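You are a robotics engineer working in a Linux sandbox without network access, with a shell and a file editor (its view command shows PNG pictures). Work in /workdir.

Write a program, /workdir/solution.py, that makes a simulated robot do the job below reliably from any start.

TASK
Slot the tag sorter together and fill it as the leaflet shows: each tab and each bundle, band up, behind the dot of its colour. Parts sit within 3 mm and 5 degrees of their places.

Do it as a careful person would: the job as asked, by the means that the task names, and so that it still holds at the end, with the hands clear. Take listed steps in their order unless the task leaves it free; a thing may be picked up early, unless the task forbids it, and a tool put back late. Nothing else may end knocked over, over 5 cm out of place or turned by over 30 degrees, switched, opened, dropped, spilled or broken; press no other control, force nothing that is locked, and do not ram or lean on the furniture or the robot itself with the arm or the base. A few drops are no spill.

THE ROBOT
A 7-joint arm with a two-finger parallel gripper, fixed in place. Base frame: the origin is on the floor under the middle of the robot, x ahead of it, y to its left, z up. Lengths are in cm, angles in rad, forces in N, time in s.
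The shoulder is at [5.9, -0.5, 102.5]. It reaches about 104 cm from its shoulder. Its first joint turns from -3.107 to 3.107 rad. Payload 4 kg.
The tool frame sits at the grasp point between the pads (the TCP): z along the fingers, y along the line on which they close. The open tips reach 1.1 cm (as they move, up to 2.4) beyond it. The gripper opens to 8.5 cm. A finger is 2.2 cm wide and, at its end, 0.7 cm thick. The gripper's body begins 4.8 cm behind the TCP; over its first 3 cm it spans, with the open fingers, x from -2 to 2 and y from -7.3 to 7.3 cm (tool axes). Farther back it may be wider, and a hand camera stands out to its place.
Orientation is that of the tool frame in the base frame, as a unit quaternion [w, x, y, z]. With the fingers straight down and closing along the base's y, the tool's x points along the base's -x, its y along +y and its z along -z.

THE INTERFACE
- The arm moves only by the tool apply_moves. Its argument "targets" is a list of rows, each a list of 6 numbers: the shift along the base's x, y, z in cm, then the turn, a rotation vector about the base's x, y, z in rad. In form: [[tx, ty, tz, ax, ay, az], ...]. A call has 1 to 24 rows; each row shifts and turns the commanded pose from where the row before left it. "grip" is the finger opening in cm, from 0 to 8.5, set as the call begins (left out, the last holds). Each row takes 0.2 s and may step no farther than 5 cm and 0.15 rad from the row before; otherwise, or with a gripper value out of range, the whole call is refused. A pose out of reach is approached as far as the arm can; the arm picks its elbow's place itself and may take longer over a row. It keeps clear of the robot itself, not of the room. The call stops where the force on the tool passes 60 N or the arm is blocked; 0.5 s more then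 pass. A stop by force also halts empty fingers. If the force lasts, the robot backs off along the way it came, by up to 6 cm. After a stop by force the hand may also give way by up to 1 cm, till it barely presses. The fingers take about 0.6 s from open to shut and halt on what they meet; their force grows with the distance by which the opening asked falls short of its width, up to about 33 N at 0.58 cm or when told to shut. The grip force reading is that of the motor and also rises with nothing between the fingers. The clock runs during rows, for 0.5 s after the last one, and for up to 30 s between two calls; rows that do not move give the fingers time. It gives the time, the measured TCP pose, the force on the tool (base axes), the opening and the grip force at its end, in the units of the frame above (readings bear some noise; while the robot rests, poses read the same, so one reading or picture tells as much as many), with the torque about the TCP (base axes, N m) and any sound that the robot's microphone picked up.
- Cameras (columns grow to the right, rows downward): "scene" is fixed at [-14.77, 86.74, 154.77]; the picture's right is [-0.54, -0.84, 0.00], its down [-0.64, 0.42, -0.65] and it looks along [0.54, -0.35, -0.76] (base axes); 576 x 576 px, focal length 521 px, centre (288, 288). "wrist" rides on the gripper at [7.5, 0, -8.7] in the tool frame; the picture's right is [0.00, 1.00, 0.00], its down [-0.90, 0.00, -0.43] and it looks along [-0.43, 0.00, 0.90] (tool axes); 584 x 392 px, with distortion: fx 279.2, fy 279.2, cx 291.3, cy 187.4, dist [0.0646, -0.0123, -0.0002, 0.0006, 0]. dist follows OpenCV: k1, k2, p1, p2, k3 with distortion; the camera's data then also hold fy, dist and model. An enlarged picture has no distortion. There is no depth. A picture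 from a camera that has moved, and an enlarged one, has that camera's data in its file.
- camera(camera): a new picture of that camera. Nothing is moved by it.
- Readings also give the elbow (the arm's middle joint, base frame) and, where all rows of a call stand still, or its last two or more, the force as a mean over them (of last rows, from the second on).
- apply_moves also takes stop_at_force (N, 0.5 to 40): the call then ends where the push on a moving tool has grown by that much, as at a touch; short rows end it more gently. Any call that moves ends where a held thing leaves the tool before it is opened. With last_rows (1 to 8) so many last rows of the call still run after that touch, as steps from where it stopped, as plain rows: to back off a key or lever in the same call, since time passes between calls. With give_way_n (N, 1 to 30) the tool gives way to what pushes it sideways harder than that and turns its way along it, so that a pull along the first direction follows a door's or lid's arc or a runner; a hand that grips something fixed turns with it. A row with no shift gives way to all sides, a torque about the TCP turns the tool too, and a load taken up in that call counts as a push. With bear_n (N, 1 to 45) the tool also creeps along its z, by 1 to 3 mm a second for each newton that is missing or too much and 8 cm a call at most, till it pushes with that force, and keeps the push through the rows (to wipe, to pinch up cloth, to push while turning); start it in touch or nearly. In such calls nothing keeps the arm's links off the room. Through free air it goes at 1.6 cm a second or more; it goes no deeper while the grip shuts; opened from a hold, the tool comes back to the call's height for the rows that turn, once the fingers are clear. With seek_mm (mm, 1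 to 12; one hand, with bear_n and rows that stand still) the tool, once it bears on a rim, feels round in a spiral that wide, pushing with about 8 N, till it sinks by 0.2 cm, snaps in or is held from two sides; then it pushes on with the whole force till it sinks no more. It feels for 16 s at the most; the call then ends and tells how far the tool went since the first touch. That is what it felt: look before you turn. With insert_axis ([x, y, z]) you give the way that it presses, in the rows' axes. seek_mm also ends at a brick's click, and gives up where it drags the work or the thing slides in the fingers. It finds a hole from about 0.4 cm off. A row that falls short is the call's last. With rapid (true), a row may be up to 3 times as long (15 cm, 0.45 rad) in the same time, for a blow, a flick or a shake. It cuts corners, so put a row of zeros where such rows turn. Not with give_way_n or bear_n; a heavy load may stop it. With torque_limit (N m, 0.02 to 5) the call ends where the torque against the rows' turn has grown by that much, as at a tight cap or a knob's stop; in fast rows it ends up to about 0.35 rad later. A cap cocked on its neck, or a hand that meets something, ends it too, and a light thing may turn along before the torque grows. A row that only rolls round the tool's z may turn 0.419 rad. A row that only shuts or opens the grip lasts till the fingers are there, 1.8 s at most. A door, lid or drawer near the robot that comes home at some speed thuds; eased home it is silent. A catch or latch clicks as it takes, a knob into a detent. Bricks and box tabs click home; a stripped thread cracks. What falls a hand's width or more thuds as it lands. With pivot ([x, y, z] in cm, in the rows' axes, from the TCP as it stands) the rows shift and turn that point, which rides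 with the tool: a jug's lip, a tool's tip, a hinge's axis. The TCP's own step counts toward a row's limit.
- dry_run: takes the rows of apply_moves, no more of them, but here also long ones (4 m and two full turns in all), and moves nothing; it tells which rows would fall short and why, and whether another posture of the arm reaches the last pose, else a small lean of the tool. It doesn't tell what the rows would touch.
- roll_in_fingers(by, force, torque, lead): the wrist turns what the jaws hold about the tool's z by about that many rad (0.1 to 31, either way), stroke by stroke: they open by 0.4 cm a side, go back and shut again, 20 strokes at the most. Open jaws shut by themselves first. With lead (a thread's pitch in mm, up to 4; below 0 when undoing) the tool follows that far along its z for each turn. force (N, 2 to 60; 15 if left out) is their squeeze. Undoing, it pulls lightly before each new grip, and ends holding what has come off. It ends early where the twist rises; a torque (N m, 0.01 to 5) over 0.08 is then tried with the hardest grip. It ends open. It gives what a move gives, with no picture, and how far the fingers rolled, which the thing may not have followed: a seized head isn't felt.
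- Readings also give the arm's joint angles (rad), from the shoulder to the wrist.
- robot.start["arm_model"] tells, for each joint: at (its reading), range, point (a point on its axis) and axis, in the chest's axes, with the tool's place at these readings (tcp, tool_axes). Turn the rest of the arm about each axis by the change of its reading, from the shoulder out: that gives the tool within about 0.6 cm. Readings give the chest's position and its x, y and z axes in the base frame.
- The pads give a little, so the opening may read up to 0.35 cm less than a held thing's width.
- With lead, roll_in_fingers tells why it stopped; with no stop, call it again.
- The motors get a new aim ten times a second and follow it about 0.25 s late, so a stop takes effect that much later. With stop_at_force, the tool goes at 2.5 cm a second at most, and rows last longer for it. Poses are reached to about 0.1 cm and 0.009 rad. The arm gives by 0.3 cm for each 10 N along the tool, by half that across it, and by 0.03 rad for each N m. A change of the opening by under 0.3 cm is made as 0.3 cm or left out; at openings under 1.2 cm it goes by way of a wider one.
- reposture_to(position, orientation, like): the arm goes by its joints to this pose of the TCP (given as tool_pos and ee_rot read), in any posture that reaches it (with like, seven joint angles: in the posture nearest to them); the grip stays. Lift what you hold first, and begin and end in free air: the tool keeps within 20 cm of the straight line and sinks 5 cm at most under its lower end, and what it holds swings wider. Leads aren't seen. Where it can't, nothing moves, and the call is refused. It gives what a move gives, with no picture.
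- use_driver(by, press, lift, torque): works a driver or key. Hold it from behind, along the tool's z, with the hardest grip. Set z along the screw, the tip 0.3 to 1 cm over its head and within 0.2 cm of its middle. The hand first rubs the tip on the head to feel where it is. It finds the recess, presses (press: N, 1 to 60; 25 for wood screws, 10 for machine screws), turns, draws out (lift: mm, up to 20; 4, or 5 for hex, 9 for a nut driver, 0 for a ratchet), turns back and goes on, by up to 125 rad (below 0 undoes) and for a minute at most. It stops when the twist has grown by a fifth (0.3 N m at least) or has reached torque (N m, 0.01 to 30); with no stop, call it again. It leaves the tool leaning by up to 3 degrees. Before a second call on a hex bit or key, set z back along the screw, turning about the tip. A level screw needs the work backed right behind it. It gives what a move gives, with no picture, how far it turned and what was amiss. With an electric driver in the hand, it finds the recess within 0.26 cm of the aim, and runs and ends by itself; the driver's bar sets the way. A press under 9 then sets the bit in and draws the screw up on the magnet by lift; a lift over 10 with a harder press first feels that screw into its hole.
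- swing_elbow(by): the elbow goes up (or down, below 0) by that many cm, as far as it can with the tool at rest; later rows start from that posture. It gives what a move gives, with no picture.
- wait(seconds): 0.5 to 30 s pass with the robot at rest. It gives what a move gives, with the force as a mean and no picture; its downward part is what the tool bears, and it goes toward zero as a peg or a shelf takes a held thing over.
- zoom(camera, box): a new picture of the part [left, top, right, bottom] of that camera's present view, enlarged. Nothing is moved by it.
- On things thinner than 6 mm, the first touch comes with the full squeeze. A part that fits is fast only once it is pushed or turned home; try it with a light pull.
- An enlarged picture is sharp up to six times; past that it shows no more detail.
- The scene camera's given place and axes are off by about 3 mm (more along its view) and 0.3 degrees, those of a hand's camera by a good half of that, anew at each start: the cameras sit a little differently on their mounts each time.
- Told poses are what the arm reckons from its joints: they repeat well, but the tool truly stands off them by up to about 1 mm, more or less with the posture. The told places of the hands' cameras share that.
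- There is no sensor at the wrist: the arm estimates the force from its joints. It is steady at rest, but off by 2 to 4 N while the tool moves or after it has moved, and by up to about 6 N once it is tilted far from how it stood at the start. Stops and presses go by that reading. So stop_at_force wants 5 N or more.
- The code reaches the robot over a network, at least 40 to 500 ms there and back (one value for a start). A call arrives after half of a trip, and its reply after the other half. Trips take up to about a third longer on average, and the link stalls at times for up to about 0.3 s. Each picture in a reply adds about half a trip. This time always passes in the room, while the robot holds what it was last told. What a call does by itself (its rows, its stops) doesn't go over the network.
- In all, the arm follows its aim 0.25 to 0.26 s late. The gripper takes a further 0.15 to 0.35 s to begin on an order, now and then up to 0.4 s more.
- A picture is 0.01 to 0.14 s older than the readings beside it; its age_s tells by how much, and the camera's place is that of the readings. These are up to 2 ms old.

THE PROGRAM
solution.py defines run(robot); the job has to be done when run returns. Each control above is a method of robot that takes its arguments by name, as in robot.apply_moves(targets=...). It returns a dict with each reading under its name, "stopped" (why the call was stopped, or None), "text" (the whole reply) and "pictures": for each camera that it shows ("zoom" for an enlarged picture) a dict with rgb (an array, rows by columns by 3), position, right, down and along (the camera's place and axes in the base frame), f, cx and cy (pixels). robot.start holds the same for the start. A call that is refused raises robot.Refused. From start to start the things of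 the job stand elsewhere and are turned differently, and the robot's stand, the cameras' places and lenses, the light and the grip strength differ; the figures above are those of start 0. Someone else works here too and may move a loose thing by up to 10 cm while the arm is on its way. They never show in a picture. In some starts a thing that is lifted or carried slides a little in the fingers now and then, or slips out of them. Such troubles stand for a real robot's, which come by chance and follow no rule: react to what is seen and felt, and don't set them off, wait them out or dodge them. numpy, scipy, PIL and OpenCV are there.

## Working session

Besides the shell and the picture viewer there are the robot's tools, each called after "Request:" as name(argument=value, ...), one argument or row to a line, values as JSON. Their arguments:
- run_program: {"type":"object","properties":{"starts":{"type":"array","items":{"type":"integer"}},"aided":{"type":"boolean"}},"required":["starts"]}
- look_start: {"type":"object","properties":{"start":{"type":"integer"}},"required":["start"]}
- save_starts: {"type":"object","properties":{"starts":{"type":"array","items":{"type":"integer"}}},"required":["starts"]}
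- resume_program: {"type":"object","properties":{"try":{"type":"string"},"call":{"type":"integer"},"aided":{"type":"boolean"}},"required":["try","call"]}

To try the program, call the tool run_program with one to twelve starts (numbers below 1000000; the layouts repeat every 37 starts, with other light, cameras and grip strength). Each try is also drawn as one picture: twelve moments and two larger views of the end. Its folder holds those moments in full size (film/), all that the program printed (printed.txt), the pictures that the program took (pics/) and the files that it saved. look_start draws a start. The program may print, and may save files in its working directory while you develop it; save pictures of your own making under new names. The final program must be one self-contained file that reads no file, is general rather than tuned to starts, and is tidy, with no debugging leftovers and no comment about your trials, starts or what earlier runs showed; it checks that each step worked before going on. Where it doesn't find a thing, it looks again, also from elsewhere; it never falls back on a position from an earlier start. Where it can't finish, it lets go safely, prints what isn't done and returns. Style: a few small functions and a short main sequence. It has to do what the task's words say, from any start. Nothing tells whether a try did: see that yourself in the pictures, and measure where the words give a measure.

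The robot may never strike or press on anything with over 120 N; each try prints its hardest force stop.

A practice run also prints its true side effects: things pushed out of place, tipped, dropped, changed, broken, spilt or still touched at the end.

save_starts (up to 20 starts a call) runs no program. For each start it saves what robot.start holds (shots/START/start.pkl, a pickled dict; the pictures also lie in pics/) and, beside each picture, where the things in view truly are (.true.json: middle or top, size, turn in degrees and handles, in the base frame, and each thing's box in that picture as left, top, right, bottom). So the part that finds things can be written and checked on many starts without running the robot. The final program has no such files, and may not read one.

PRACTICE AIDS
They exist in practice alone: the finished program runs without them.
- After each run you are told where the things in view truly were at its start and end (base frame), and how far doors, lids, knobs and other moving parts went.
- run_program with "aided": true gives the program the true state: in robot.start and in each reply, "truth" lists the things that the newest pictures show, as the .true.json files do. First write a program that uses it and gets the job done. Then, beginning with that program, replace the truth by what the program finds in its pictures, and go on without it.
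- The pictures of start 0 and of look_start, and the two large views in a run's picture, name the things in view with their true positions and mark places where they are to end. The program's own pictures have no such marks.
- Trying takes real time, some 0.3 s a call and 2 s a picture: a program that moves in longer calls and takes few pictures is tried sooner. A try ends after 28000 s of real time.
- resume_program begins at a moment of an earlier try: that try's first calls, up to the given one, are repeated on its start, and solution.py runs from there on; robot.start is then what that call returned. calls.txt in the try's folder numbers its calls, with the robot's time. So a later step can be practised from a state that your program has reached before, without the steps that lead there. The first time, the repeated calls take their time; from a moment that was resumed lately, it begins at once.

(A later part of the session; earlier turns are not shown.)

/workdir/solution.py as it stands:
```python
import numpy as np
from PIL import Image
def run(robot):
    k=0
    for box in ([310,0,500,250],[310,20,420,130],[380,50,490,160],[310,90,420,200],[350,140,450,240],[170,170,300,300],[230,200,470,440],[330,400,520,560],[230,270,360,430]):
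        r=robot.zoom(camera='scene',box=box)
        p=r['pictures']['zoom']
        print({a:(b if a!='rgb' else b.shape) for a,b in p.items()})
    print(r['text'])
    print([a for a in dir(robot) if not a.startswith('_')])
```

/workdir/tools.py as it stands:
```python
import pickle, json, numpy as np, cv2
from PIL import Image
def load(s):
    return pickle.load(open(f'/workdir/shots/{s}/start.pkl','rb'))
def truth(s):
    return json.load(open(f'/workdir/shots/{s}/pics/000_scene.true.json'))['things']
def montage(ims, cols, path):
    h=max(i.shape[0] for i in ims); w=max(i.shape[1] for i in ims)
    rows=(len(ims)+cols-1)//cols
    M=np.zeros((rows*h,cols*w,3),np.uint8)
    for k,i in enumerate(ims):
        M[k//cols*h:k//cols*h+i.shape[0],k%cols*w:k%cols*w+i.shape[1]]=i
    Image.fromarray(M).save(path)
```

```bash
cd /workdir; ls runs/004_start4 runs/004_start4/*; python3 -c "
from tools import *
import glob
f=sorted(glob.glob('runs/004_start4/pics/*zoom*.png'))
print(f)
ims=[np.array(Image.open(x).convert('RGB')) for x in f]
montage(ims[1:5],2,'tmp/m1.png')
montage(ims[5:9],2,'tmp/m2.png')
for s in range(20,40):
    t=truth(s); d=load(s)
    print(s,d['tool_pos'],d['pictures']['scene']['position'],len(t))
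    print('   ',[(x['name'].replace('size ','').replace('tag ',''),x['centre'],x['yaw'],x['tilt']) for x in t if 'wall' in x['name'] or 'tab' in x['name']])
"
```

```text
runs/004_start4/calls.txt
runs/004_start4/film.png
runs/004_start4/printed.txt
runs/004_start4/solution.py

runs/004_start4:
calls.txt
film
film.png
pics
printed.txt
solution.py

runs/004_start4/film:
00_0s.png
01_0s.png
02_0s.png
03_0s.png
04_0s.png
05_0s.png
06_2s.png
07_2s.png
08_2s.png
09_2s.png
10_2s.png
11_2s.png

runs/004_start4/pics:
000_scene.json
000_scene.png
000_wrist.json
000_wrist.png
001_zoom.json
001_zoom.png
002_zoom.json
002_zoom.png
003_zoom.json
003_zoom.png
004_zoom.json
004_zoom.png
005_zoom.json
005_zoom.png
006_zoom.json
006_zoom.png
007_zoom.json
007_zoom.png
008_zoom.json
008_zoom.png
009_zoom.json
009_zoom.png
['runs/004_start4/pics/001_zoom.png', 'runs/004_start4/pics/002_zoom.png', 'runs/004_start4/pics/003_zoom.png', 'runs/004_start4/pics/004_zoom.png', 'runs/004_start4/pics/005_zoom.png', 'runs/004_start4/pics/006_zoom.png', 'runs/004_start4/pics/007_zoom.png', 'runs/004_start4/pics/008_zoom.png', 'runs/004_start4/pics/009_zoom.png']
20 [48.76, 23.94, 104.57] [-29.87  89.3  148.97] 16
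    [('long wall', [39.9, 59.1, 77.1], -45.0, 0), ('long wall', [42.8, 61.9, 77.1], -45.0, 0), ('blue tab', [34.4, 42.2, 76.2], -165.0, 0), ('yellow tab', [18.2, 58.0, 76.2], 167.0, 0), ('red tab', [36.8, 37.5, 76.6], -45.0, 0), ('green tab', [23.0, 51.3, 76.6], -45.0, 0)]
21 [33.74, 31.2, 104.77] [-16.42  36.66 160.38] 16
    [('long wall', [47.0, 44.9, 77.1], -45.0, 0), ('long wall', [49.8, 47.7, 77.1], -45.0, 0), ('blue tab', [39.2, 27.9, 76.6], -45.0, 0), ('yellow tab', [25.4, 41.7, 76.6], -45.0, 0), ('red tab', [43.8, 23.3, 76.6], -45.0, 0), ('green tab', [30.0, 37.1, 76.6], -45.0, 0)]
22 [29.86, 30.84, 102.15] [-39.15  73.06 153.06] 16
    [('long wall', [43.5, 55.5, 77.1], -45.0, 0), ('long wall', [46.3, 58.3, 77.1], -45.0, 0), ('blue tab', [35.7, 38.5, 76.6], -45.0, 0), ('yellow tab', [21.9, 55.2, 76.2], -55.0, 0), ('red tab', [40.3, 33.9, 76.6], -45.0, 0), ('green tab', [29.6, 47.2, 76.2], -148.0, 0)]
23 [20.12, 43.95, 105.37] [ 60.06 -19.   144.24] 16
    [('long wall', [40.0, 59.0, 77.1], -45.0, 0), ('long wall', [42.8, 61.9, 77.1], -45.0, 0), ('blue tab', [32.2, 42.1, 76.6], -45.0, 0), ('yellow tab', [18.4, 55.9, 76.6], -45.0, 0), ('red tab', [36.8, 37.5, 76.6], -45.0, 0), ('green tab', [23.0, 51.3, 76.6], -45.0, 0)]
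24 [3.4, 45.9, 100.32] [ 35.19 -39.26 138.59] 16
    [('long wall', [54.1, 52.0, 77.1], -45.0, 0), ('long wall', [56.9, 54.8, 77.1], -45.0, 0), ('blue tab', [46.3, 35.0, 76.6], -45.0, 0), ('yellow tab', [32.5, 48.8, 76.6], -45.0, 0), ('red tab', [50.9, 30.4, 76.6], -45.0, 0), ('green tab', [37.1, 44.2, 76.6], -45.0, 0)]
25 [20.41, 41.5, 108.19] [ 47.6  -19.18 159.45] 16
    [('long wall', [39.9, 44.9, 77.1], -45.0, 0), ('long wall', [42.8, 47.7, 77.1], -45.0, 0), ('blue tab', [32.2, 27.9, 76.6], -45.0, 0), ('yellow tab', [19.2, 43.8, 76.2], -76.0, 0), ('red tab', [36.8, 23.3, 76.6], -45.0, 0), ('green tab', [23.0, 37.1, 76.6], -45.0, 0)]
26 [8.22, 45.19, 104.66] [-16.76 106.2  144.2 ] 16
    [('long wall', [47.0, 59.1, 77.1], -45.0, 0), ('long wall', [49.8, 61.9, 77.1], -45.0, 0), ('blue tab', [39.2, 42.1, 76.6], -45.0, 0), ('yellow tab', [25.4, 55.9, 76.6], -45.0, 0), ('red tab', [43.8, 37.5, 76.6], -45.0, 0), ('green tab', [30.0, 51.3, 76.6], -45.0, 0)]
27 [28.59, 36.06, 106.76] [ 38.01 -66.38 168.3 ] 16
    [('long wall', [50.5, 48.4, 77.1], -45.0, 0), ('long wall', [53.4, 51.3, 77.1], -45.0, 0), ('blue tab', [42.8, 31.5, 76.6], -45.0, 0), ('yellow tab', [26.6, 45.0, 76.2], 26.0, 0), ('red tab', [47.4, 26.9, 76.6], -45.0, 0), ('green tab', [33.6, 40.7, 76.6], -45.0, 0)]
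28 [54.15, 4.4, 99.53] [-59.37  54.6  166.88] 16
    [('long wall', [50.6, 41.4, 77.1], -45.0, 0), ('long wall', [53.4, 44.2, 77.1], -45.0, 0), ('blue tab', [42.8, 24.4, 76.6], -45.0, 0), ('yellow tab', [29.0, 38.2, 76.6], -45.0, 0), ('red tab', [47.4, 19.8, 76.6], -45.0, 0), ('green tab', [33.6, 33.6, 76.6], -45.0, 0)]
29 [1.19, 37.59, 106.9] [-19.74  82.14 165.69] 16
    [('long wall', [47.0, 52.0, 77.1], -45.0, 0), ('long wall', [49.9, 54.8, 77.1], -45.0, 0), ('blue tab', [39.2, 37.5, 76.2], 40.0, 0), ('yellow tab', [25.5, 48.8, 76.6], -45.0, 0), ('red tab', [43.8, 30.4, 76.6], -45.0, 0), ('green tab', [30.1, 44.2, 76.6], -45.0, 0)]
30 [33.52, 31.48, 107.75] [ 51.15 -30.4  159.55] 16
    [('long wall', [47.0, 44.9, 77.1], -45.0, 0), ('long wall', [49.8, 47.7, 77.1], -45.0, 0), ('blue tab', [39.2, 27.9, 76.6], -45.0, 0), ('yellow tab', [25.4, 41.7, 76.6], -45.0, 0), ('red tab', [45.5, 24.4, 76.2], -59.0, 0), ('green tab', [32.0, 37.6, 76.2], 86.0, 0)]
31 [1.6, 37.6, 109.25] [-14.85  65.95 168.32] 16
    [('long wall', [43.5, 48.4, 77.1], -45.0, 0), ('long wall', [46.3, 51.3, 77.1], -45.0, 0), ('blue tab', [35.7, 31.5, 76.6], -45.0, 0), ('yellow tab', [21.9, 45.3, 76.6], -45.0, 0), ('red tab', [40.0, 29.3, 76.2], -63.0, 0), ('green tab', [28.8, 39.8, 76.2], -46.0, 0)]
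32 [-3.63, 37.46, 107.08] [-19.45  65.3  161.94] 16
    [('long wall', [43.5, 48.4, 77.1], -45.0, 0), ('long wall', [46.3, 51.3, 77.1], -45.0, 0), ('blue tab', [35.6, 33.7, 76.2], -65.0, 0), ('yellow tab', [21.9, 45.3, 76.6], -45.0, 0), ('red tab', [40.3, 26.9, 76.6], -45.0, 0), ('green tab', [26.5, 40.7, 76.6], -45.0, 0)]
33 [6.33, 37.09, 108.84] [ 36.09 -29.77 162.26] 16
    [('long wall', [47.0, 44.9, 77.1], -45.0, 0), ('long wall', [49.8, 47.7, 77.1], -45.0, 0), ('blue tab', [39.2, 27.9, 76.6], -45.0, 0), ('yellow tab', [25.4, 41.7, 76.6], -45.0, 0), ('red tab', [43.8, 23.3, 76.6], -45.0, 0), ('green tab', [30.0, 37.1, 76.6], -45.0, 0)]
34 [25.5, 34.71, 99.62] [ 34.96 -37.1  141.11] 16
    [('long wall', [39.9, 52.0, 77.1], -45.0, 0), ('long wall', [42.8, 54.8, 77.1], -45.0, 0), ('blue tab', [32.2, 35.0, 76.6], -45.0, 0), ('yellow tab', [16.0, 49.1, 76.2], -48.0, 0), ('red tab', [36.8, 30.4, 76.6], -45.0, 0), ('green tab', [23.0, 44.2, 76.6], -45.0, 0)]
35 [8.4, 45.21, 102.42] [ 61.98 -39.73 179.67] 16
    [('long wall', [50.5, 55.5, 77.1], -45.0, 0), ('long wall', [53.4, 58.3, 77.1], -45.0, 0), ('blue tab', [42.8, 38.5, 76.6], -45.0, 0), ('yellow tab', [29.0, 52.3, 76.6], -45.0, 0), ('red tab', [47.4, 34.0, 76.6], -45.0, 0), ('green tab', [33.6, 47.7, 76.6], -45.0, 0)]
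36 [54.93, -0.23, 99.07] [-17.15  64.22 153.16] 16
    [('long wall', [50.6, 48.4, 77.1], -45.0, 0), ('long wall', [53.4, 51.3, 77.1], -45.0, 0), ('blue tab', [42.8, 31.5, 76.6], -45.0, 0), ('yellow tab', [29.3, 42.6, 76.2], 89.0, 0), ('red tab', [47.4, 26.9, 76.6], -45.0, 0), ('green tab', [33.6, 40.7, 76.6], -45.0, 0)]
37 [17.76, 42.43, 99.52] [ 27.52 -28.11 148.02] 16
    [('long wall', [47.0, 52.0, 77.1], -45.0, 0), ('long wall', [49.8, 54.8, 77.1], -45.0, 0), ('blue tab', [39.2, 35.0, 76.6], -45.0, 0), ('yellow tab', [24.7, 47.3, 76.2], -9.0, 0), ('red tab', [43.8, 30.4, 76.6], -45.0, 0), ('green tab', [30.0, 44.2, 76.6], -45.0, 0)]
38 [25.6, 38.21, 104.68] [ 57.11 -17.56 161.87] 16
    [('long wall', [50.5, 55.5, 77.1], -45.0, 0), ('long wall', [53.4, 58.3, 77.1], -45.0, 0), ('blue tab', [42.8, 38.5, 76.6], -45.0, 0), ('yellow tab', [29.9, 50.2, 76.2], -38.0, 0), ('red tab', [47.4, 34.0, 76.6], -45.0, 0), ('green tab', [33.6, 47.7, 76.6], -45.0, 0)]
39 [-1.55, 45.95, 102.36] [ 38.31 -19.17 154.03] 16
    [('long wall', [36.4, 48.4, 77.1], -45.0, 0), ('long wall', [39.2, 51.3, 77.1], -45.0, 0), ('blue tab', [28.6, 31.5, 76.6], -45.0, 0), ('yellow tab', [15.0, 42.4, 76.2], -1.0, 0), ('red tab', [33.2, 26.9, 76.6], -45.0, 0), ('green tab', [19.4, 40.7, 76.6], -45.0, 0)]
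```

View /workdir/tmp/m1.png

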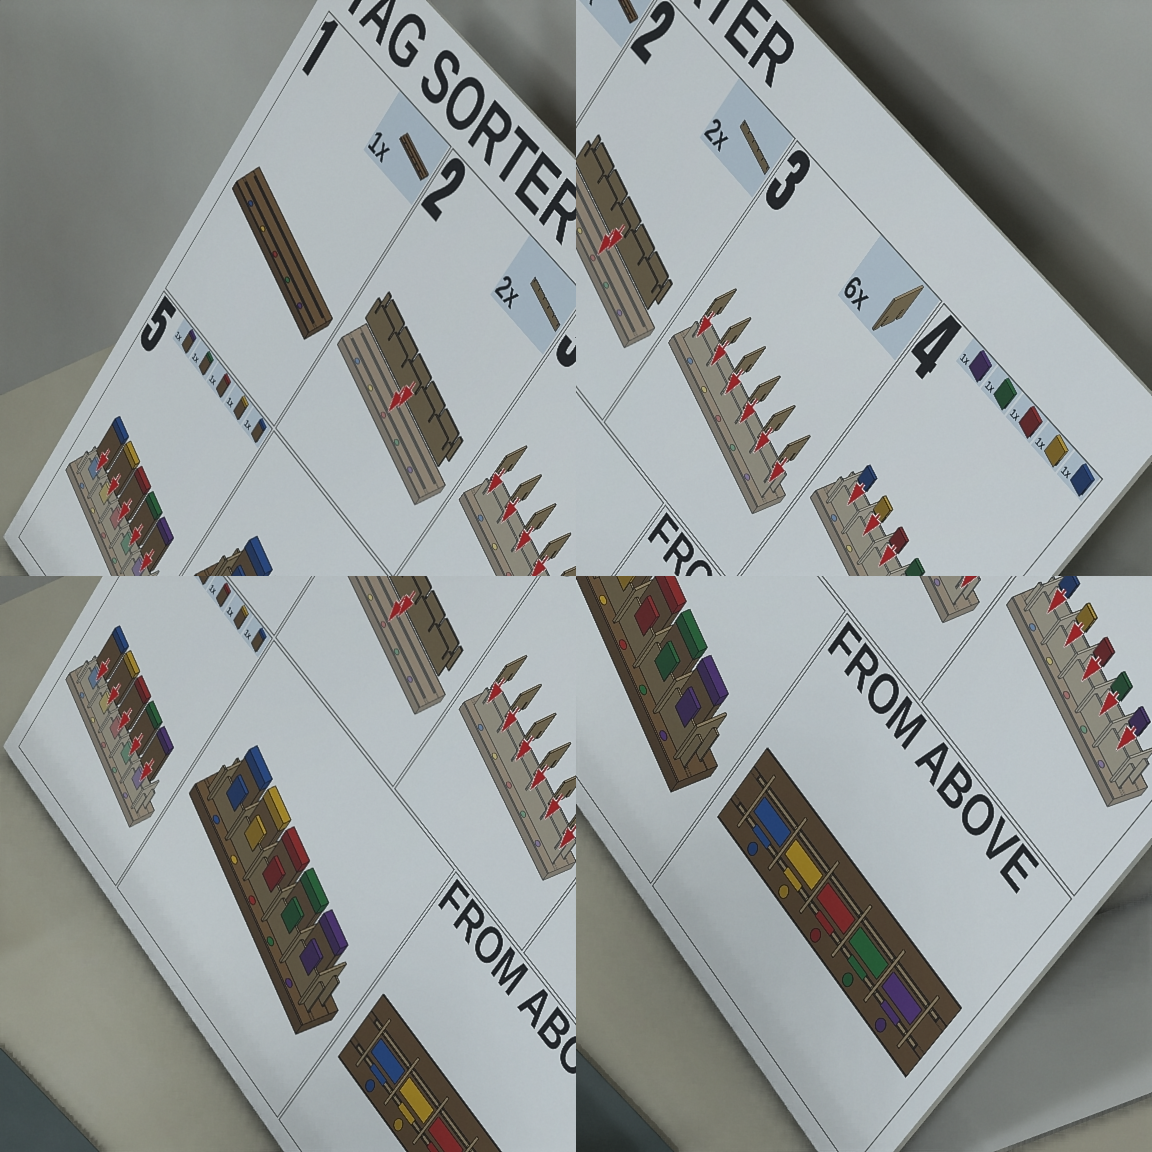

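View /workdir/tmp/m2.png

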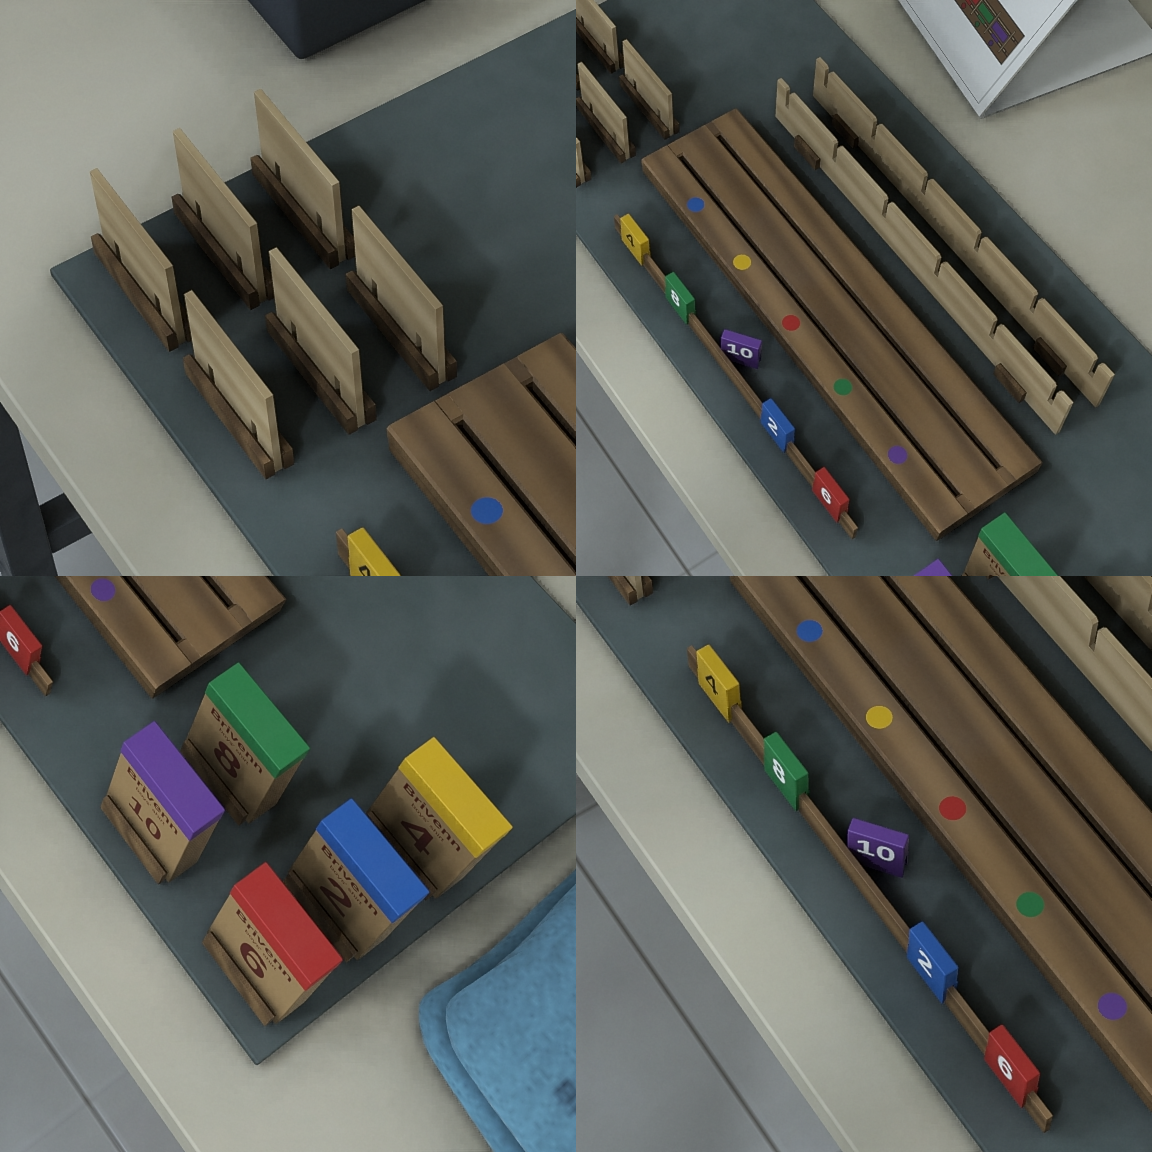

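View /workdir/runs/004_start4/film.png

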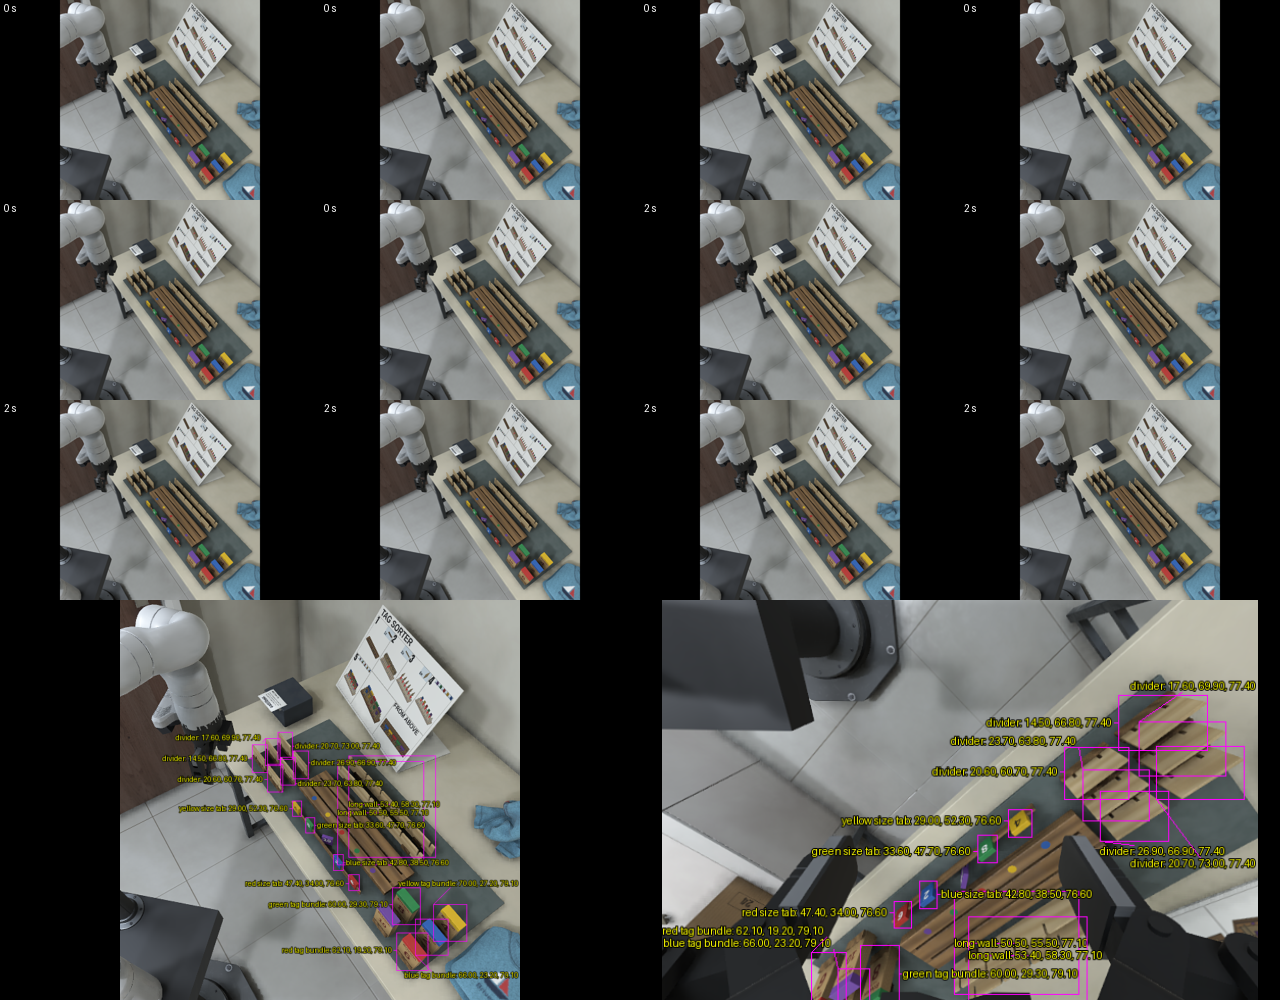

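```bash
cd /workdir; python3 -c "
from tools import *
U=np.array([1,-1])/2**.5;V=np.array([1,1])/2**.5
for s in range(37):
    t=truth(s)
    w=np.array(t[0]['centre'][:2])
    out=[]
    for x in t[1:]:
        c=np.array(x['centre'][:2])-w
        out.append('%.1f,%.1f'%(c@U,c@V))
    print(s,'%.1f %.1f'%(w@U,w@V),t[0]['centre'][2],' '.join(out)) if s<4 else print(s,'%.1f %.1f'%(w@U,w@V),t[0]['centre'][2],[o for o,x in zip(out,t[1:]) if 'tab' in x['name']])
"
cat > lib0.py <<'E'
import numpy as np
from scipy.spatial.transform import Rotation as Rot
def Rq(q): return Rot.from_quat([q[1],q[2],q[3],q[0]]).as_matrix()
def down(yaw,pitch=0):
    x=np.array([np.cos(yaw),np.sin(yaw),0]); z=np.array([0,0,-1.]); y=np.cross(z,x)
    return np.c_[x,y,z]@Rot.from_rotvec([0,pitch,0]).as_matrix()
class Arm:
    def __init__(s,robot):
        s.r=robot; s.last=robot.start
    @property
    def p(s): return np.array(s.last['tool_pos'])
    @property
    def R(s): return Rq(s.last['ee_rot'])
    def go(s,p,R=None,step=4.5,**kw):
        R=s.R if R is None else R
        d=np.array(p)-s.p; w=Rot.from_matrix(R@s.R.T).as_rotvec()
        n=max(1,int(np.ceil(max(np.linalg.norm(d)/step,np.linalg.norm(w)/.14))))
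        row=list(d/n)+list(w/n)
        while n>0:
            s.last=s.r.apply_moves(targets=[row]*min(n,24),**kw); n-=24
        return s.last
E
cat > explore.py <<'E'
def run(robot):
    a=Arm(robot)
    t=robot.start['truth']
    if isinstance(t,dict): t=t['things']
    w=np.array(t[0]['centre']); w[2]=0
    U=np.array([1,-1,0])/2**.5;V=np.array([1,1,0])/2**.5; Z=np.array([0,0,1.])
    def K(u,v,z): return w+u*U+v*V+z*Z
    yaw=np.radians(-135)
    r=a.go(K(0,-10,100),down(yaw)); print(r['text'],r['pictures'].keys(),r.keys())
    def shot(name,box=None):
        r=robot.zoom(camera='wrist',box=box or [146,20,438,312]); p=r['pictures']['zoom']
        print(name,r['text'],{k:(b if k!='rgb' else b.shape) for k,b in p.items()})
    shot('all',[0,0,584,392])
    for u in (-15,0,15):
        r=a.go(K(u,-3,90),down(yaw)); print(a.p,a.R[:,0],r['joint angles'])
        shot('base')
    r=a.go(K(-30,-12,90),down(yaw)); shot('div')
    r=a.go(K(-10,-12,90),down(yaw)); shot('tab')
    r=a.go(K(0,4,90),down(yaw)); shot('wall')
    r=a.go(K(0,4,95),down(yaw))
    r=a.go(K(30,-10,95),down(yaw)); shot('bundle')
E
cat lib0.py explore.py > solution.py
```

```text
0 -3.5 70.0 77.1 0.0,4.0 -24.7,-17.5 -33.5,-17.5 -24.7,-13.2 -33.4,-13.1 -24.8,-8.7 -33.4,-8.7 6.5,-17.5 33.8,-11.9 -12.4,-19.1 33.9,-6.3 13.0,-17.5 33.8,-17.5 -6.5,-17.5 25.2,-12.0
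1 -3.5 75.0 77.1 0.1,4.0 -24.8,-17.5 -33.4,-17.5 -24.8,-13.1 -33.4,-13.1 -24.7,-8.6 -33.4,-8.7 6.6,-17.5 33.8,-11.9 -10.8,-18.3 33.8,-6.2 13.0,-17.4 33.9,-17.5 -6.4,-17.5 25.2,-11.8
2 -8.5 60.0 77.1 -0.1,4.0 -24.8,-17.5 -33.6,-17.5 -24.8,-13.1 -33.5,-13.0 -24.8,-8.7 -33.5,-8.6 6.4,-17.5 33.8,-11.9 -10.9,-19.4 33.8,-6.2 12.9,-17.5 33.7,-17.5 -6.6,-17.5 25.2,-11.9
3 -8.6 65.0 77.1 0.1,4.0 -24.7,-17.5 -33.4,-17.5 -24.7,-13.2 -33.4,-13.1 -24.7,-8.6 -33.4,-8.7 6.6,-17.5 33.8,-11.9 -12.9,-17.5 33.9,-6.3 13.1,-17.5 33.9,-17.5 -6.4,-17.5 25.3,-11.9
4 -3.5 75.0 77.1 ['6.6,-17.5', '-12.9,-17.5', '13.0,-17.4', '-6.4,-17.5']
5 6.5 65.1 77.1 ['6.5,-17.5', '-13.0,-17.5', '13.0,-17.5', '-6.5,-17.5']
6 -3.5 70.0 77.1 ['7.6,-15.7', '-13.0,-17.5', '13.0,-17.5', '-6.5,-17.5']
7 1.5 65.0 77.1 ['6.5,-17.5', '-12.9,-17.5', '13.0,-17.5', '-6.4,-17.5']
8 1.5 75.0 77.1 ['6.5,-17.5', '-13.0,-17.5', '13.0,-17.5', '-6.5,-17.5']
9 -8.6 75.0 77.1 ['6.5,-17.5', '-13.0,-17.5', '13.0,-17.5', '-6.5,-17.5']
10 -13.5 65.0 77.1 ['6.5,-17.5', '-13.0,-17.5', '13.0,-17.5', '-6.5,-17.5']
11 -8.5 70.0 77.1 ['6.5,-17.5', '-13.0,-17.5', '13.0,-17.5', '-5.9,-15.6']
12 -13.5 60.0 77.1 ['6.5,-17.5', '-13.0,-17.5', '13.0,-17.5', '-6.5,-17.5']
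13 -8.6 65.0 77.1 ['6.6,-17.5', '-12.9,-17.5', '13.1,-17.5', '-6.4,-17.5']
14 -3.5 65.0 77.1 ['6.4,-17.5', '-13.1,-17.5', '12.9,-17.5', '-4.7,-15.6']
15 6.5 60.0 77.1 ['6.4,-17.5', '-13.1,-17.5', '12.9,-17.5', '-6.6,-17.5']
16 -3.5 70.0 77.1 ['6.5,-17.5', '-13.0,-17.5', '13.0,-17.5', '-8.0,-15.6']
17 1.5 65.0 77.1 ['4.1,-15.7', '-12.9,-17.5', '13.0,-17.5', '-6.4,-17.5']
18 -8.5 75.0 77.1 ['5.1,-18.2', '-13.0,-17.4', '12.9,-17.5', '-6.5,-17.4']
19 6.5 65.1 77.1 ['6.5,-17.5', '-13.0,-17.5', '13.0,-17.5', '-3.7,-16.3']
20 -13.6 70.0 77.1 ['8.1,-15.8', '-14.6,-16.1', '13.1,-17.5', '-6.4,-17.5']
21 1.5 65.0 77.1 ['6.5,-17.5', '-13.0,-17.5', '13.0,-17.5', '-6.5,-17.5']
22 -8.5 70.0 77.1 ['6.5,-17.5', '-15.1,-15.5', '13.0,-17.5', '-4.0,-15.7']
23 -13.4 70.0 77.1 ['6.4,-17.5', '-13.1,-17.5', '12.9,-17.5', '-6.6,-17.5']
24 1.5 75.0 77.1 ['6.5,-17.5', '-13.0,-17.5', '13.0,-17.5', '-6.5,-17.5']
25 -3.5 60.0 77.1 ['6.6,-17.5', '-13.9,-15.4', '13.1,-17.5', '-6.4,-17.5']
26 -8.6 75.0 77.1 ['6.5,-17.5', '-13.0,-17.5', '13.0,-17.5', '-6.5,-17.5']
27 1.5 69.9 77.1 ['6.5,-17.4', '-14.5,-19.3', '13.0,-17.4', '-6.5,-17.4']
28 6.5 65.1 77.1 ['6.5,-17.5', '-13.0,-17.5', '13.0,-17.5', '-6.5,-17.5']
29 -3.5 70.0 77.1 ['4.7,-15.8', '-12.9,-17.5', '13.0,-17.5', '-6.4,-17.5']
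30 1.5 65.0 77.1 ['6.5,-17.5', '-13.0,-17.5', '13.4,-15.6', '-5.4,-15.8']
31 -3.5 65.0 77.1 ['6.4,-17.5', '-13.1,-17.5', '11.0,-16.0', '-4.3,-16.5']
32 -3.5 65.0 77.1 ['4.8,-16.0', '-13.1,-17.5', '12.9,-17.5', '-6.6,-17.5']
33 1.5 65.0 77.1 ['6.5,-17.5', '-13.0,-17.5', '13.0,-17.5', '-6.5,-17.5']
34 -8.6 65.0 77.1 ['6.6,-17.5', '-14.8,-19.0', '13.1,-17.5', '-6.4,-17.5']
35 -3.5 75.0 77.1 ['6.6,-17.5', '-12.9,-17.5', '13.0,-17.4', '-6.4,-17.5']
36 1.6 70.0 77.1 ['6.4,-17.5', '-11.0,-19.2', '12.9,-17.5', '-6.6,-17.5']
```

Request:
run_program(
  starts=[0],
  aided=true,
)

```text
start 0: the program ran to its end; ended at 32 s after 17 calls; force stops 0; side effects: none; picture: runs/005_start0/film.png
truly, at the start (base frame, cm): long wall middle [47.0, 52.0, 77.1], turned -45.0 degrees; long wall middle [49.8, 54.8, 77.1], turned -45.0 degrees; divider middle [17.1, 57.1, 77.4], turned -45.0 degrees; divider middle [10.9, 63.3, 77.4], turned -45.0 degrees; divider middle [20.2, 60.2, 77.4], turned -45.0 degrees; divider middle [14.1, 66.4, 77.4], turned -45.0 degrees; divider middle [23.3, 63.4, 77.4], turned -45.0 degrees; divider middle [17.2, 69.5, 77.4], turned -45.0 degrees; blue size tab middle [39.2, 35.0, 76.6], turned -45.0 degrees; blue tag bundle middle [62.5, 19.7, 79.1], turned -45.0 degrees; yellow size tab middle [24.7, 47.3, 76.2], turned -9.0 degrees; yellow tag bundle middle [66.5, 23.6, 79.1], turned -45.0 degrees; red size tab middle [43.8, 30.4, 76.6], turned -45.0 degrees; red tag bundle middle [58.5, 15.7, 79.1], turned -45.0 degrees; green size tab middle [30.0, 44.2, 76.6], turned -45.0 degrees; green tag bundle middle [56.4, 25.7, 79.1], turned -45.0 degrees
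truly, at the end (base frame, cm): long wall middle [47.0, 52.0, 77.1], turned -45.0 degrees; long wall middle [49.8, 54.8, 77.1], turned -45.0 degrees; divider middle [17.1, 57.1, 77.4], turned -45.0 degrees; divider middle [10.9, 63.3, 77.4], turned -45.0 degrees; divider middle [20.2, 60.2, 77.4], turned -45.0 degrees; divider middle [14.1, 66.4, 77.4], turned -45.0 degrees; divider middle [23.3, 63.4, 77.4], turned -45.0 degrees; divider middle [17.2, 69.5, 77.4], turned -45.0 degrees; blue size tab middle [39.2, 35.0, 76.6], turned -45.0 degrees; blue tag bundle middle [62.5, 19.7, 79.1], turned -45.0 degrees; yellow size tab middle [24.7, 47.3, 76.2], turned -9.0 degrees; yellow tag bundle middle [66.5, 23.6, 79.1], turned -45.0 degrees; red size tab middle [43.8, 30.4, 76.6], turned -45.0 degrees; red tag bundle middle [58.5, 15.7, 79.1], turned -45.0 degrees; green size tab middle [30.0, 44.2, 76.6], turned -45.0 degrees; green tag bundle middle [56.4, 25.7, 79.1], turned -45.0 degrees
91.7, 'cy': 187.4, 'age_s': 0.042, 'rgb': (391, 584, 3)}
[34.29 60.54 89.96] [-0.70806705 -0.70614149 -0.00229267] [0.929, 1.101, -0.773, 0.674, 0.668, 1.522, 2.546]
base 1.36 times; it has an f, cx and cy of its own {'position': array([28.93, 55.02, 98.87]), 'right': array([-0.7068,  0.7074,  0.0056]), 'down': array([0.6399, 0.6359, 0.4312]), 'along': array([ 0.3015,  0.3084, -0.9022]), 'f': 380.8, 'cx': 291.2, 'cy': 223.4, 'age_s': 0.03, 'rgb': (391, 584, 3)}
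[44.78 49.95 89.96] [-0.70805788 -0.70614031  0.00446132] [0.634, 1.016, -0.792, 0.904, 0.654, 1.431, 2.693]
base 1.36 times; it has an f, cx and cy of its own {'position': array([39.42, 44.51, 98.9 ]), 'right': array([-0.707 ,  0.7072,  0.    ]), 'down': array([0.6397, 0.6394, 0.4267]), 'along': array([ 0.3017,  0.3017, -0.9044]), 'f': 380.8, 'cx': 291.2, 'cy': 223.4, 'age_s': 0.031, 'rgb': (391, 584, 3)}
[55.5  39.24 89.96] [-0.70676134 -0.70743502 -0.00490963] [0.38, 1.012, -0.803, 0.92, 0.658, 1.417, 2.932]
base 1.36 times; it has an f, cx and cy of its own {'position': array([50.18, 33.71, 98.78]), 'right': array([-0.7084,  0.7058,  0.0035]), 'down': array([0.6371, 0.6372, 0.4336]), 'along': array([ 0.3039,  0.3094, -0.9011]), 'f': 380.8, 'cx': 291.2, 'cy': 223.4, 'age_s': 0.038, 'rgb': (391, 584, 3)}
div 1.36 times; it has an f, cx and cy of its own {'position': array([11.95, 59.27, 98.93]), 'right': array([-0.7054,  0.7088, -0.0072]), 'down': array([0.6378, 0.6391, 0.4299]), 'along': array([ 0.3093,  0.2987, -0.9028]), 'f': 380.8, 'cx': 291.2, 'cy': 223.4, 'age_s': 0.034, 'rgb': (391, 584, 3)}
tab 1.36 times; it has an f, cx and cy of its own {'position': array([25.96, 45.26, 98.76]), 'right': array([-0.7116,  0.7026,  0.0021]), 'down': array([0.6345, 0.6413, 0.4315]), 'along': array([ 0.3018,  0.3083, -0.9022]), 'f': 380.8, 'cx': 291.2, 'cy': 223.4, 'age_s': 0.045, 'rgb': (391, 584, 3)}
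wall 1.36 times; it has an f, cx and cy of its own {'position': array([44.51, 49.36, 99.05]), 'right': array([-7.071e-01,  7.071e-01,  7.000e-04]), 'down': array([0.6393, 0.6388, 0.4278]), 'along': array([ 0.3021,  0.303 , -0.9038]), 'f': 380.8, 'cx': 291.2, 'cy': 223.4, 'age_s': 0.021, 'rgb': (391, 584, 3)}
bundle 1.36 times; it has an f, cx and cy of its own {'position': array([ 55.89,  18.71, 104.01]), 'right': array([-0.7088,  0.7054, -0.0059]), 'down': array([0.638 , 0.6447, 0.4212]), 'along': array([ 0.3008,  0.2947, -0.907 ]), 'f': 380.8, 'cx': 291.2, 'cy': 223.4, 'age_s': 0.049, 'rgb': (391, 584, 3)}
```

```bash
cd /workdir; head -c 1500 runs/005_start0/printed.txt; cat runs/005_start0/calls.txt | cut -c1-150 | head -5; ls runs/005_start0/pics | tr '\n' ' '; python3 -c "
from tools import *
import glob
f=sorted(glob.glob('runs/005_start0/pics/*zoom*.png'))
ims=[np.array(Image.open(x).convert('RGB')) for x in f]
montage(ims,2,'tmp/m1.png')
"
```

```text
time_s: 2.8
tool_pos: [40.01, 44.87, 100.11]
ee_rot: [-0.001, -0.384, 0.923, -0.003]
force: [1.6, -0.8, -0.9]
moment: [0.13, 0.3, 0.08]
grip_width: 8.52
finger_force: 0.0
joint angles: [0.546, 0.794, -0.883, 1.059, 0.586, 1.524, 2.641]
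elbow: [31.71, 14.7, 132.3]
joints allow a turn about the tool's z of: [6.283, -0.524]
chest position: [-0.0, 0.0, 102.5]
chest axes: [[1.0, 0.0, 0.0], [0.0, 1.0, 0.0], [0.0, 0.0, 1.0]] dict_keys([]) dict_keys(['stopped', 'text', 'time_s', 'tool_pos', 'ee_rot', 'force', 'moment', 'grip_width', 'finger_force', 'joint angles', 'elbow', "joints allow a turn about the tool's z of", 'chest position', 'chest axes', 'truth', 'pictures'])
all 1.03 times; it has an f, cx and cy of its own {'position': array([ 34.64,  39.46, 109.03]), 'right': array([-0.709 ,  0.7052, -0.0047]), 'down': array([0.6364, 0.6427, 0.4266]), 'along': array([ 0.3038,  0.2994, -0.9045]), 'f': 286.5, 'cx': 291.7, 'cy': 187.4, 'age_s': 0.042, 'rgb': (391, 584, 3)}
[34.29 60.54 89.96] [-0.70806705 -0.70614149 -0.00229267] [0.929, 1.101, -0.773, 0.674, 0.668, 1.522, 2.546]
base 1.36 times; it has an f, cx and cy of its own {'position': array([28.93, 55.02, 98.87]), 'right': array([-0.7068,  0.7074,  0.0056]), 'down': array([0.6399, 0.6359, 0.4312]), 'along': array([ 0.3015,  0.3084, -0.9022]), 'f': 380.8, 'cx': 291.2, 'cy': 223.4, 'age_s': 0.03, 'rgb': (391, 584, 3)}
[44.78 49.95 89.96] [-0.70805788 -0.70614031  0.00446132] [0.634, 1.016, -0.792, 0.904, 0.654, 1.431, 2.693]
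base 1.31 2.8 s apply_moves
2 3.0 s zoom
3 5.6 s apply_moves
4 5.8 s zoom
5 8.4 s apply_moves
000_scene.json 000_scene.png 000_wrist.json 000_wrist.png 002_zoom.json 002_zoom.png 005_zoom.json 005_zoom.png 007_zoom.json 007_zoom.png 009_zoom.json 009_zoom.png 012_zoom.json 012_zoom.png 014_zoom.json 014_zoom.png 017_zoom.json 017_zoom.png 021_zoom.json 021_zoom.png 
```

View /workdir/tmp/m1.png

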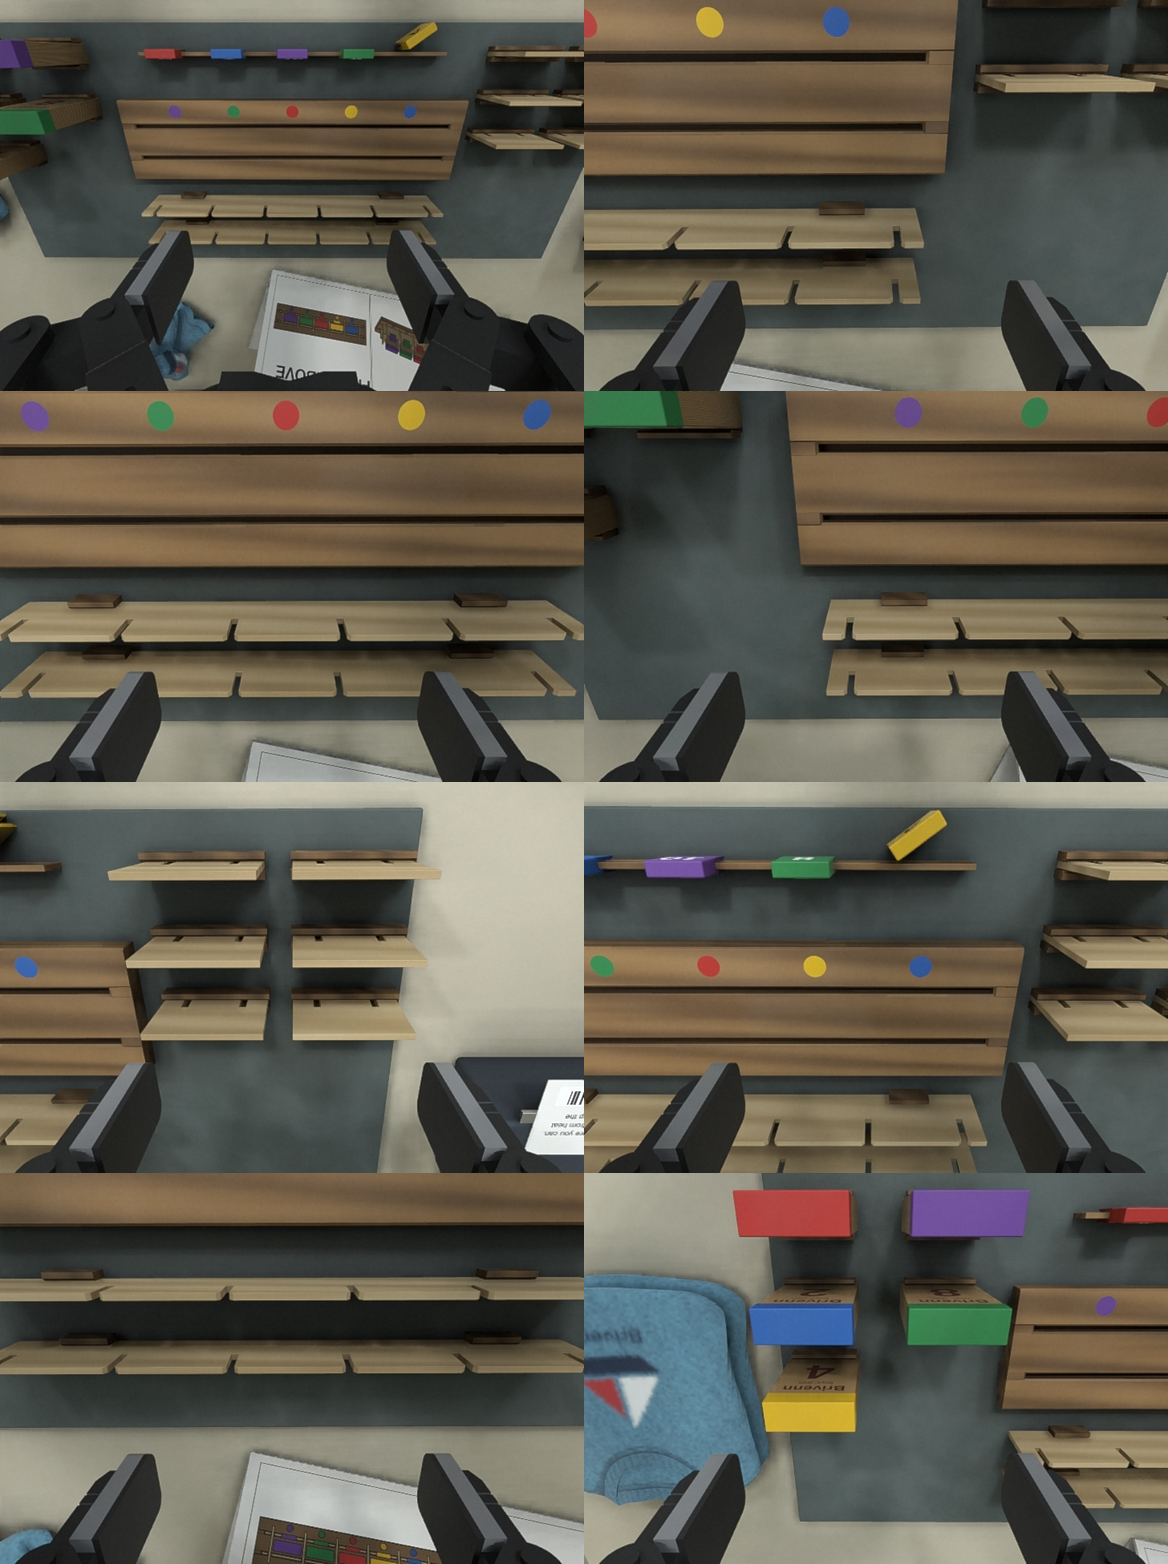

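```bash
cd /workdir; cat >> lib0.py <<'E'
import cv2
def zoom_at(robot,arm,P,half=50):
    cam=arm.p+arm.R@np.array([7.5,0,-8.7])
    d=arm.R.T@(np.array(P)-cam)
    x=d[1]; y=d@np.array([-.903,0,-.43]); z=d@np.array([-.43,0,.903])
    p0=robot.start['pictures']['wrist']
    u=p0['cx']+p0['f']*x/z; v=p0['cy']+p0['f']*y/z
    hv=half*392/584
    u=np.clip(u,half,584-half); v=np.clip(v,hv,392-hv)
    return robot.zoom(camera='wrist',box=[float(u-half),float(v-hv),float(u+half),float(v+hv)])
E
cat > explore.py <<'E'
def run(robot):
    a=Arm(robot)
    t=robot.start['truth']
    w=np.array(t[0]['centre']); w[2]=0
    U=np.array([1,-1,0])/2**.5;V=np.array([1,1,0])/2**.5; Z=np.array([0,0,1.])
    def K(u,v,z): return w+u*U+v*V+z*Z
    yaw=np.radians(-135)
    a.go(K(0,-10,100),down(yaw))
    def shot(P,half=50):
        r=zoom_at(robot,a,P,half); print(r['text'],a.p,a.last['stopped'])
    a.go(K(17,0,88),down(yaw))
    shot(K(18,-10,76.5)); shot(K(18,-7,76.5))
    a.go(K(16,-8,88),down(yaw))
    shot(K(16,0,77.5))
    a.go(K(-22,-20,88),down(yaw))
    shot(K(-24.75,-17.5,77.5),70)
    a.go(K(-24.75,-24,84),down(yaw,-.6))
    shot(K(-24.75,-17.5,77.5),70)
    a.go(K(-12,-24,84),down(yaw,-.6))
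    shot(K(-12.4,-19.1,76),60)
    a.go(K(-12,-24,88),down(yaw))
    a.go(K(-17,-19,84),down(np.radians(135)))
    shot(K(-12.4,-19.1,76),60)
    a.go(K(-12,-17.5,84),down(np.radians(135)))
    shot(K(-6.5,-17.5,76),50)
E
cat lib0.py explore.py > solution.py
cat > show.py <<'E'
import sys,glob
from tools import *
run=sorted(glob.glob('runs/%s*'%sys.argv[1]))[-1]
f=sorted(glob.glob(run+'/pics/*zoom*.png'))
if len(sys.argv)>2: f=eval('f[%s]'%sys.argv[2]) if ':' in sys.argv[2] else [f[i] for i in eval('[%s]'%sys.argv[2])]
print([x.split('/')[-1] for x in f])
montage([np.array(Image.open(x).convert('RGB')) for x in f],2 if len(f)<9 else 3,'tmp/m1.png')
E
```

```text
(no output)
```

Request:
run_program(
  starts=[0],
  aided=true,
)

```text
start 0: the program ran to its end; ended at 26 s after 17 calls; force stops 0; side effects: none; picture: runs/006_start0/film.png
truly, at the start (base frame, cm): long wall middle [47.0, 52.0, 77.1], turned -45.0 degrees; long wall middle [49.8, 54.8, 77.1], turned -45.0 degrees; divider middle [17.1, 57.1, 77.4], turned -45.0 degrees; divider middle [10.9, 63.3, 77.4], turned -45.0 degrees; divider middle [20.2, 60.2, 77.4], turned -45.0 degrees; divider middle [14.1, 66.4, 77.4], turned -45.0 degrees; divider middle [23.3, 63.4, 77.4], turned -45.0 degrees; divider middle [17.2, 69.5, 77.4], turned -45.0 degrees; blue size tab middle [39.2, 35.0, 76.6], turned -45.0 degrees; blue tag bundle middle [62.5, 19.7, 79.1], turned -45.0 degrees; yellow size tab middle [24.7, 47.3, 76.2], turned -9.0 degrees; yellow tag bundle middle [66.5, 23.6, 79.1], turned -45.0 degrees; red size tab middle [43.8, 30.4, 76.6], turned -45.0 degrees; red tag bundle middle [58.5, 15.7, 79.1], turned -45.0 degrees; green size tab middle [30.0, 44.2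, 76.6], turned -45.0 degrees; green tag bundle middle [56.4, 25.7, 79.1], turned -45.0 degrees
truly, at the end (base frame, cm): long wall middle [47.0, 52.0, 77.1], turned -45.0 degrees; long wall middle [49.8, 54.8, 77.1], turned -45.0 degrees; divider middle [17.1, 57.1, 77.4], turned -45.0 degrees; divider middle [10.9, 63.3, 77.4], turned -45.0 degrees; divider middle [20.2, 60.2, 77.4], turned -45.0 degrees; divider middle [14.1, 66.4, 77.4], turned -45.0 degrees; divider middle [23.3, 63.4, 77.4], turned -45.0 degrees; divider middle [17.2, 69.5, 77.4], turned -45.0 degrees; blue size tab middle [39.2, 35.0, 76.6], turned -45.0 degrees; yellow size tab middle [24.7, 47.3, 76.2], turned -9.0 degrees; yellow tag bundle middle [66.5, 23.6, 79.1], turned -45.0 degrees; green size tab middle [30.0, 44.2, 76.6], turned -45.0 degrees; green tag bundle middle [56.4, 25.7, 79.1], turned -45.0 degrees; purple size tab middle [34.6, 39.6, 76.6], turned -45.0 degrees; sorter base middle [41.4, 46.3, 75.5], turned -45.0 degrees; sorter parts board middle [43.5, 48.4, 75.2], turned -45.0 degrees
5.92 times; it has an f, cx and cy of its own [58.96 40.01 88.03] None
5.90 times; it has an f, cx and cy of its own [58.96 40.01 88.03] None
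5.86 times; it has an f, cx and cy of its own [52.66 35.15 87.87] None
4.18 times; it has an f, cx and cy of its own [17.46 53.33 87.95] None
4.17 times; it has an f, cx and cy of its own [12.39 52.59 83.92] None
4.87 times; it has an f, cx and cy of its own [21.5  43.46 84.04] None
4.88 times; it has an f, cx and cy of its own [21.5  50.55 84.16] None
5.86 times; it has an f, cx and cy of its own [26.07 48.08 83.93] None
```

```bash
cd /workdir; python3 show.py 006
```

```text
['004_zoom.png', '005_zoom.png', '007_zoom.png', '010_zoom.png', '012_zoom.png', '014_zoom.png', '019_zoom.png', '021_zoom.png']
```

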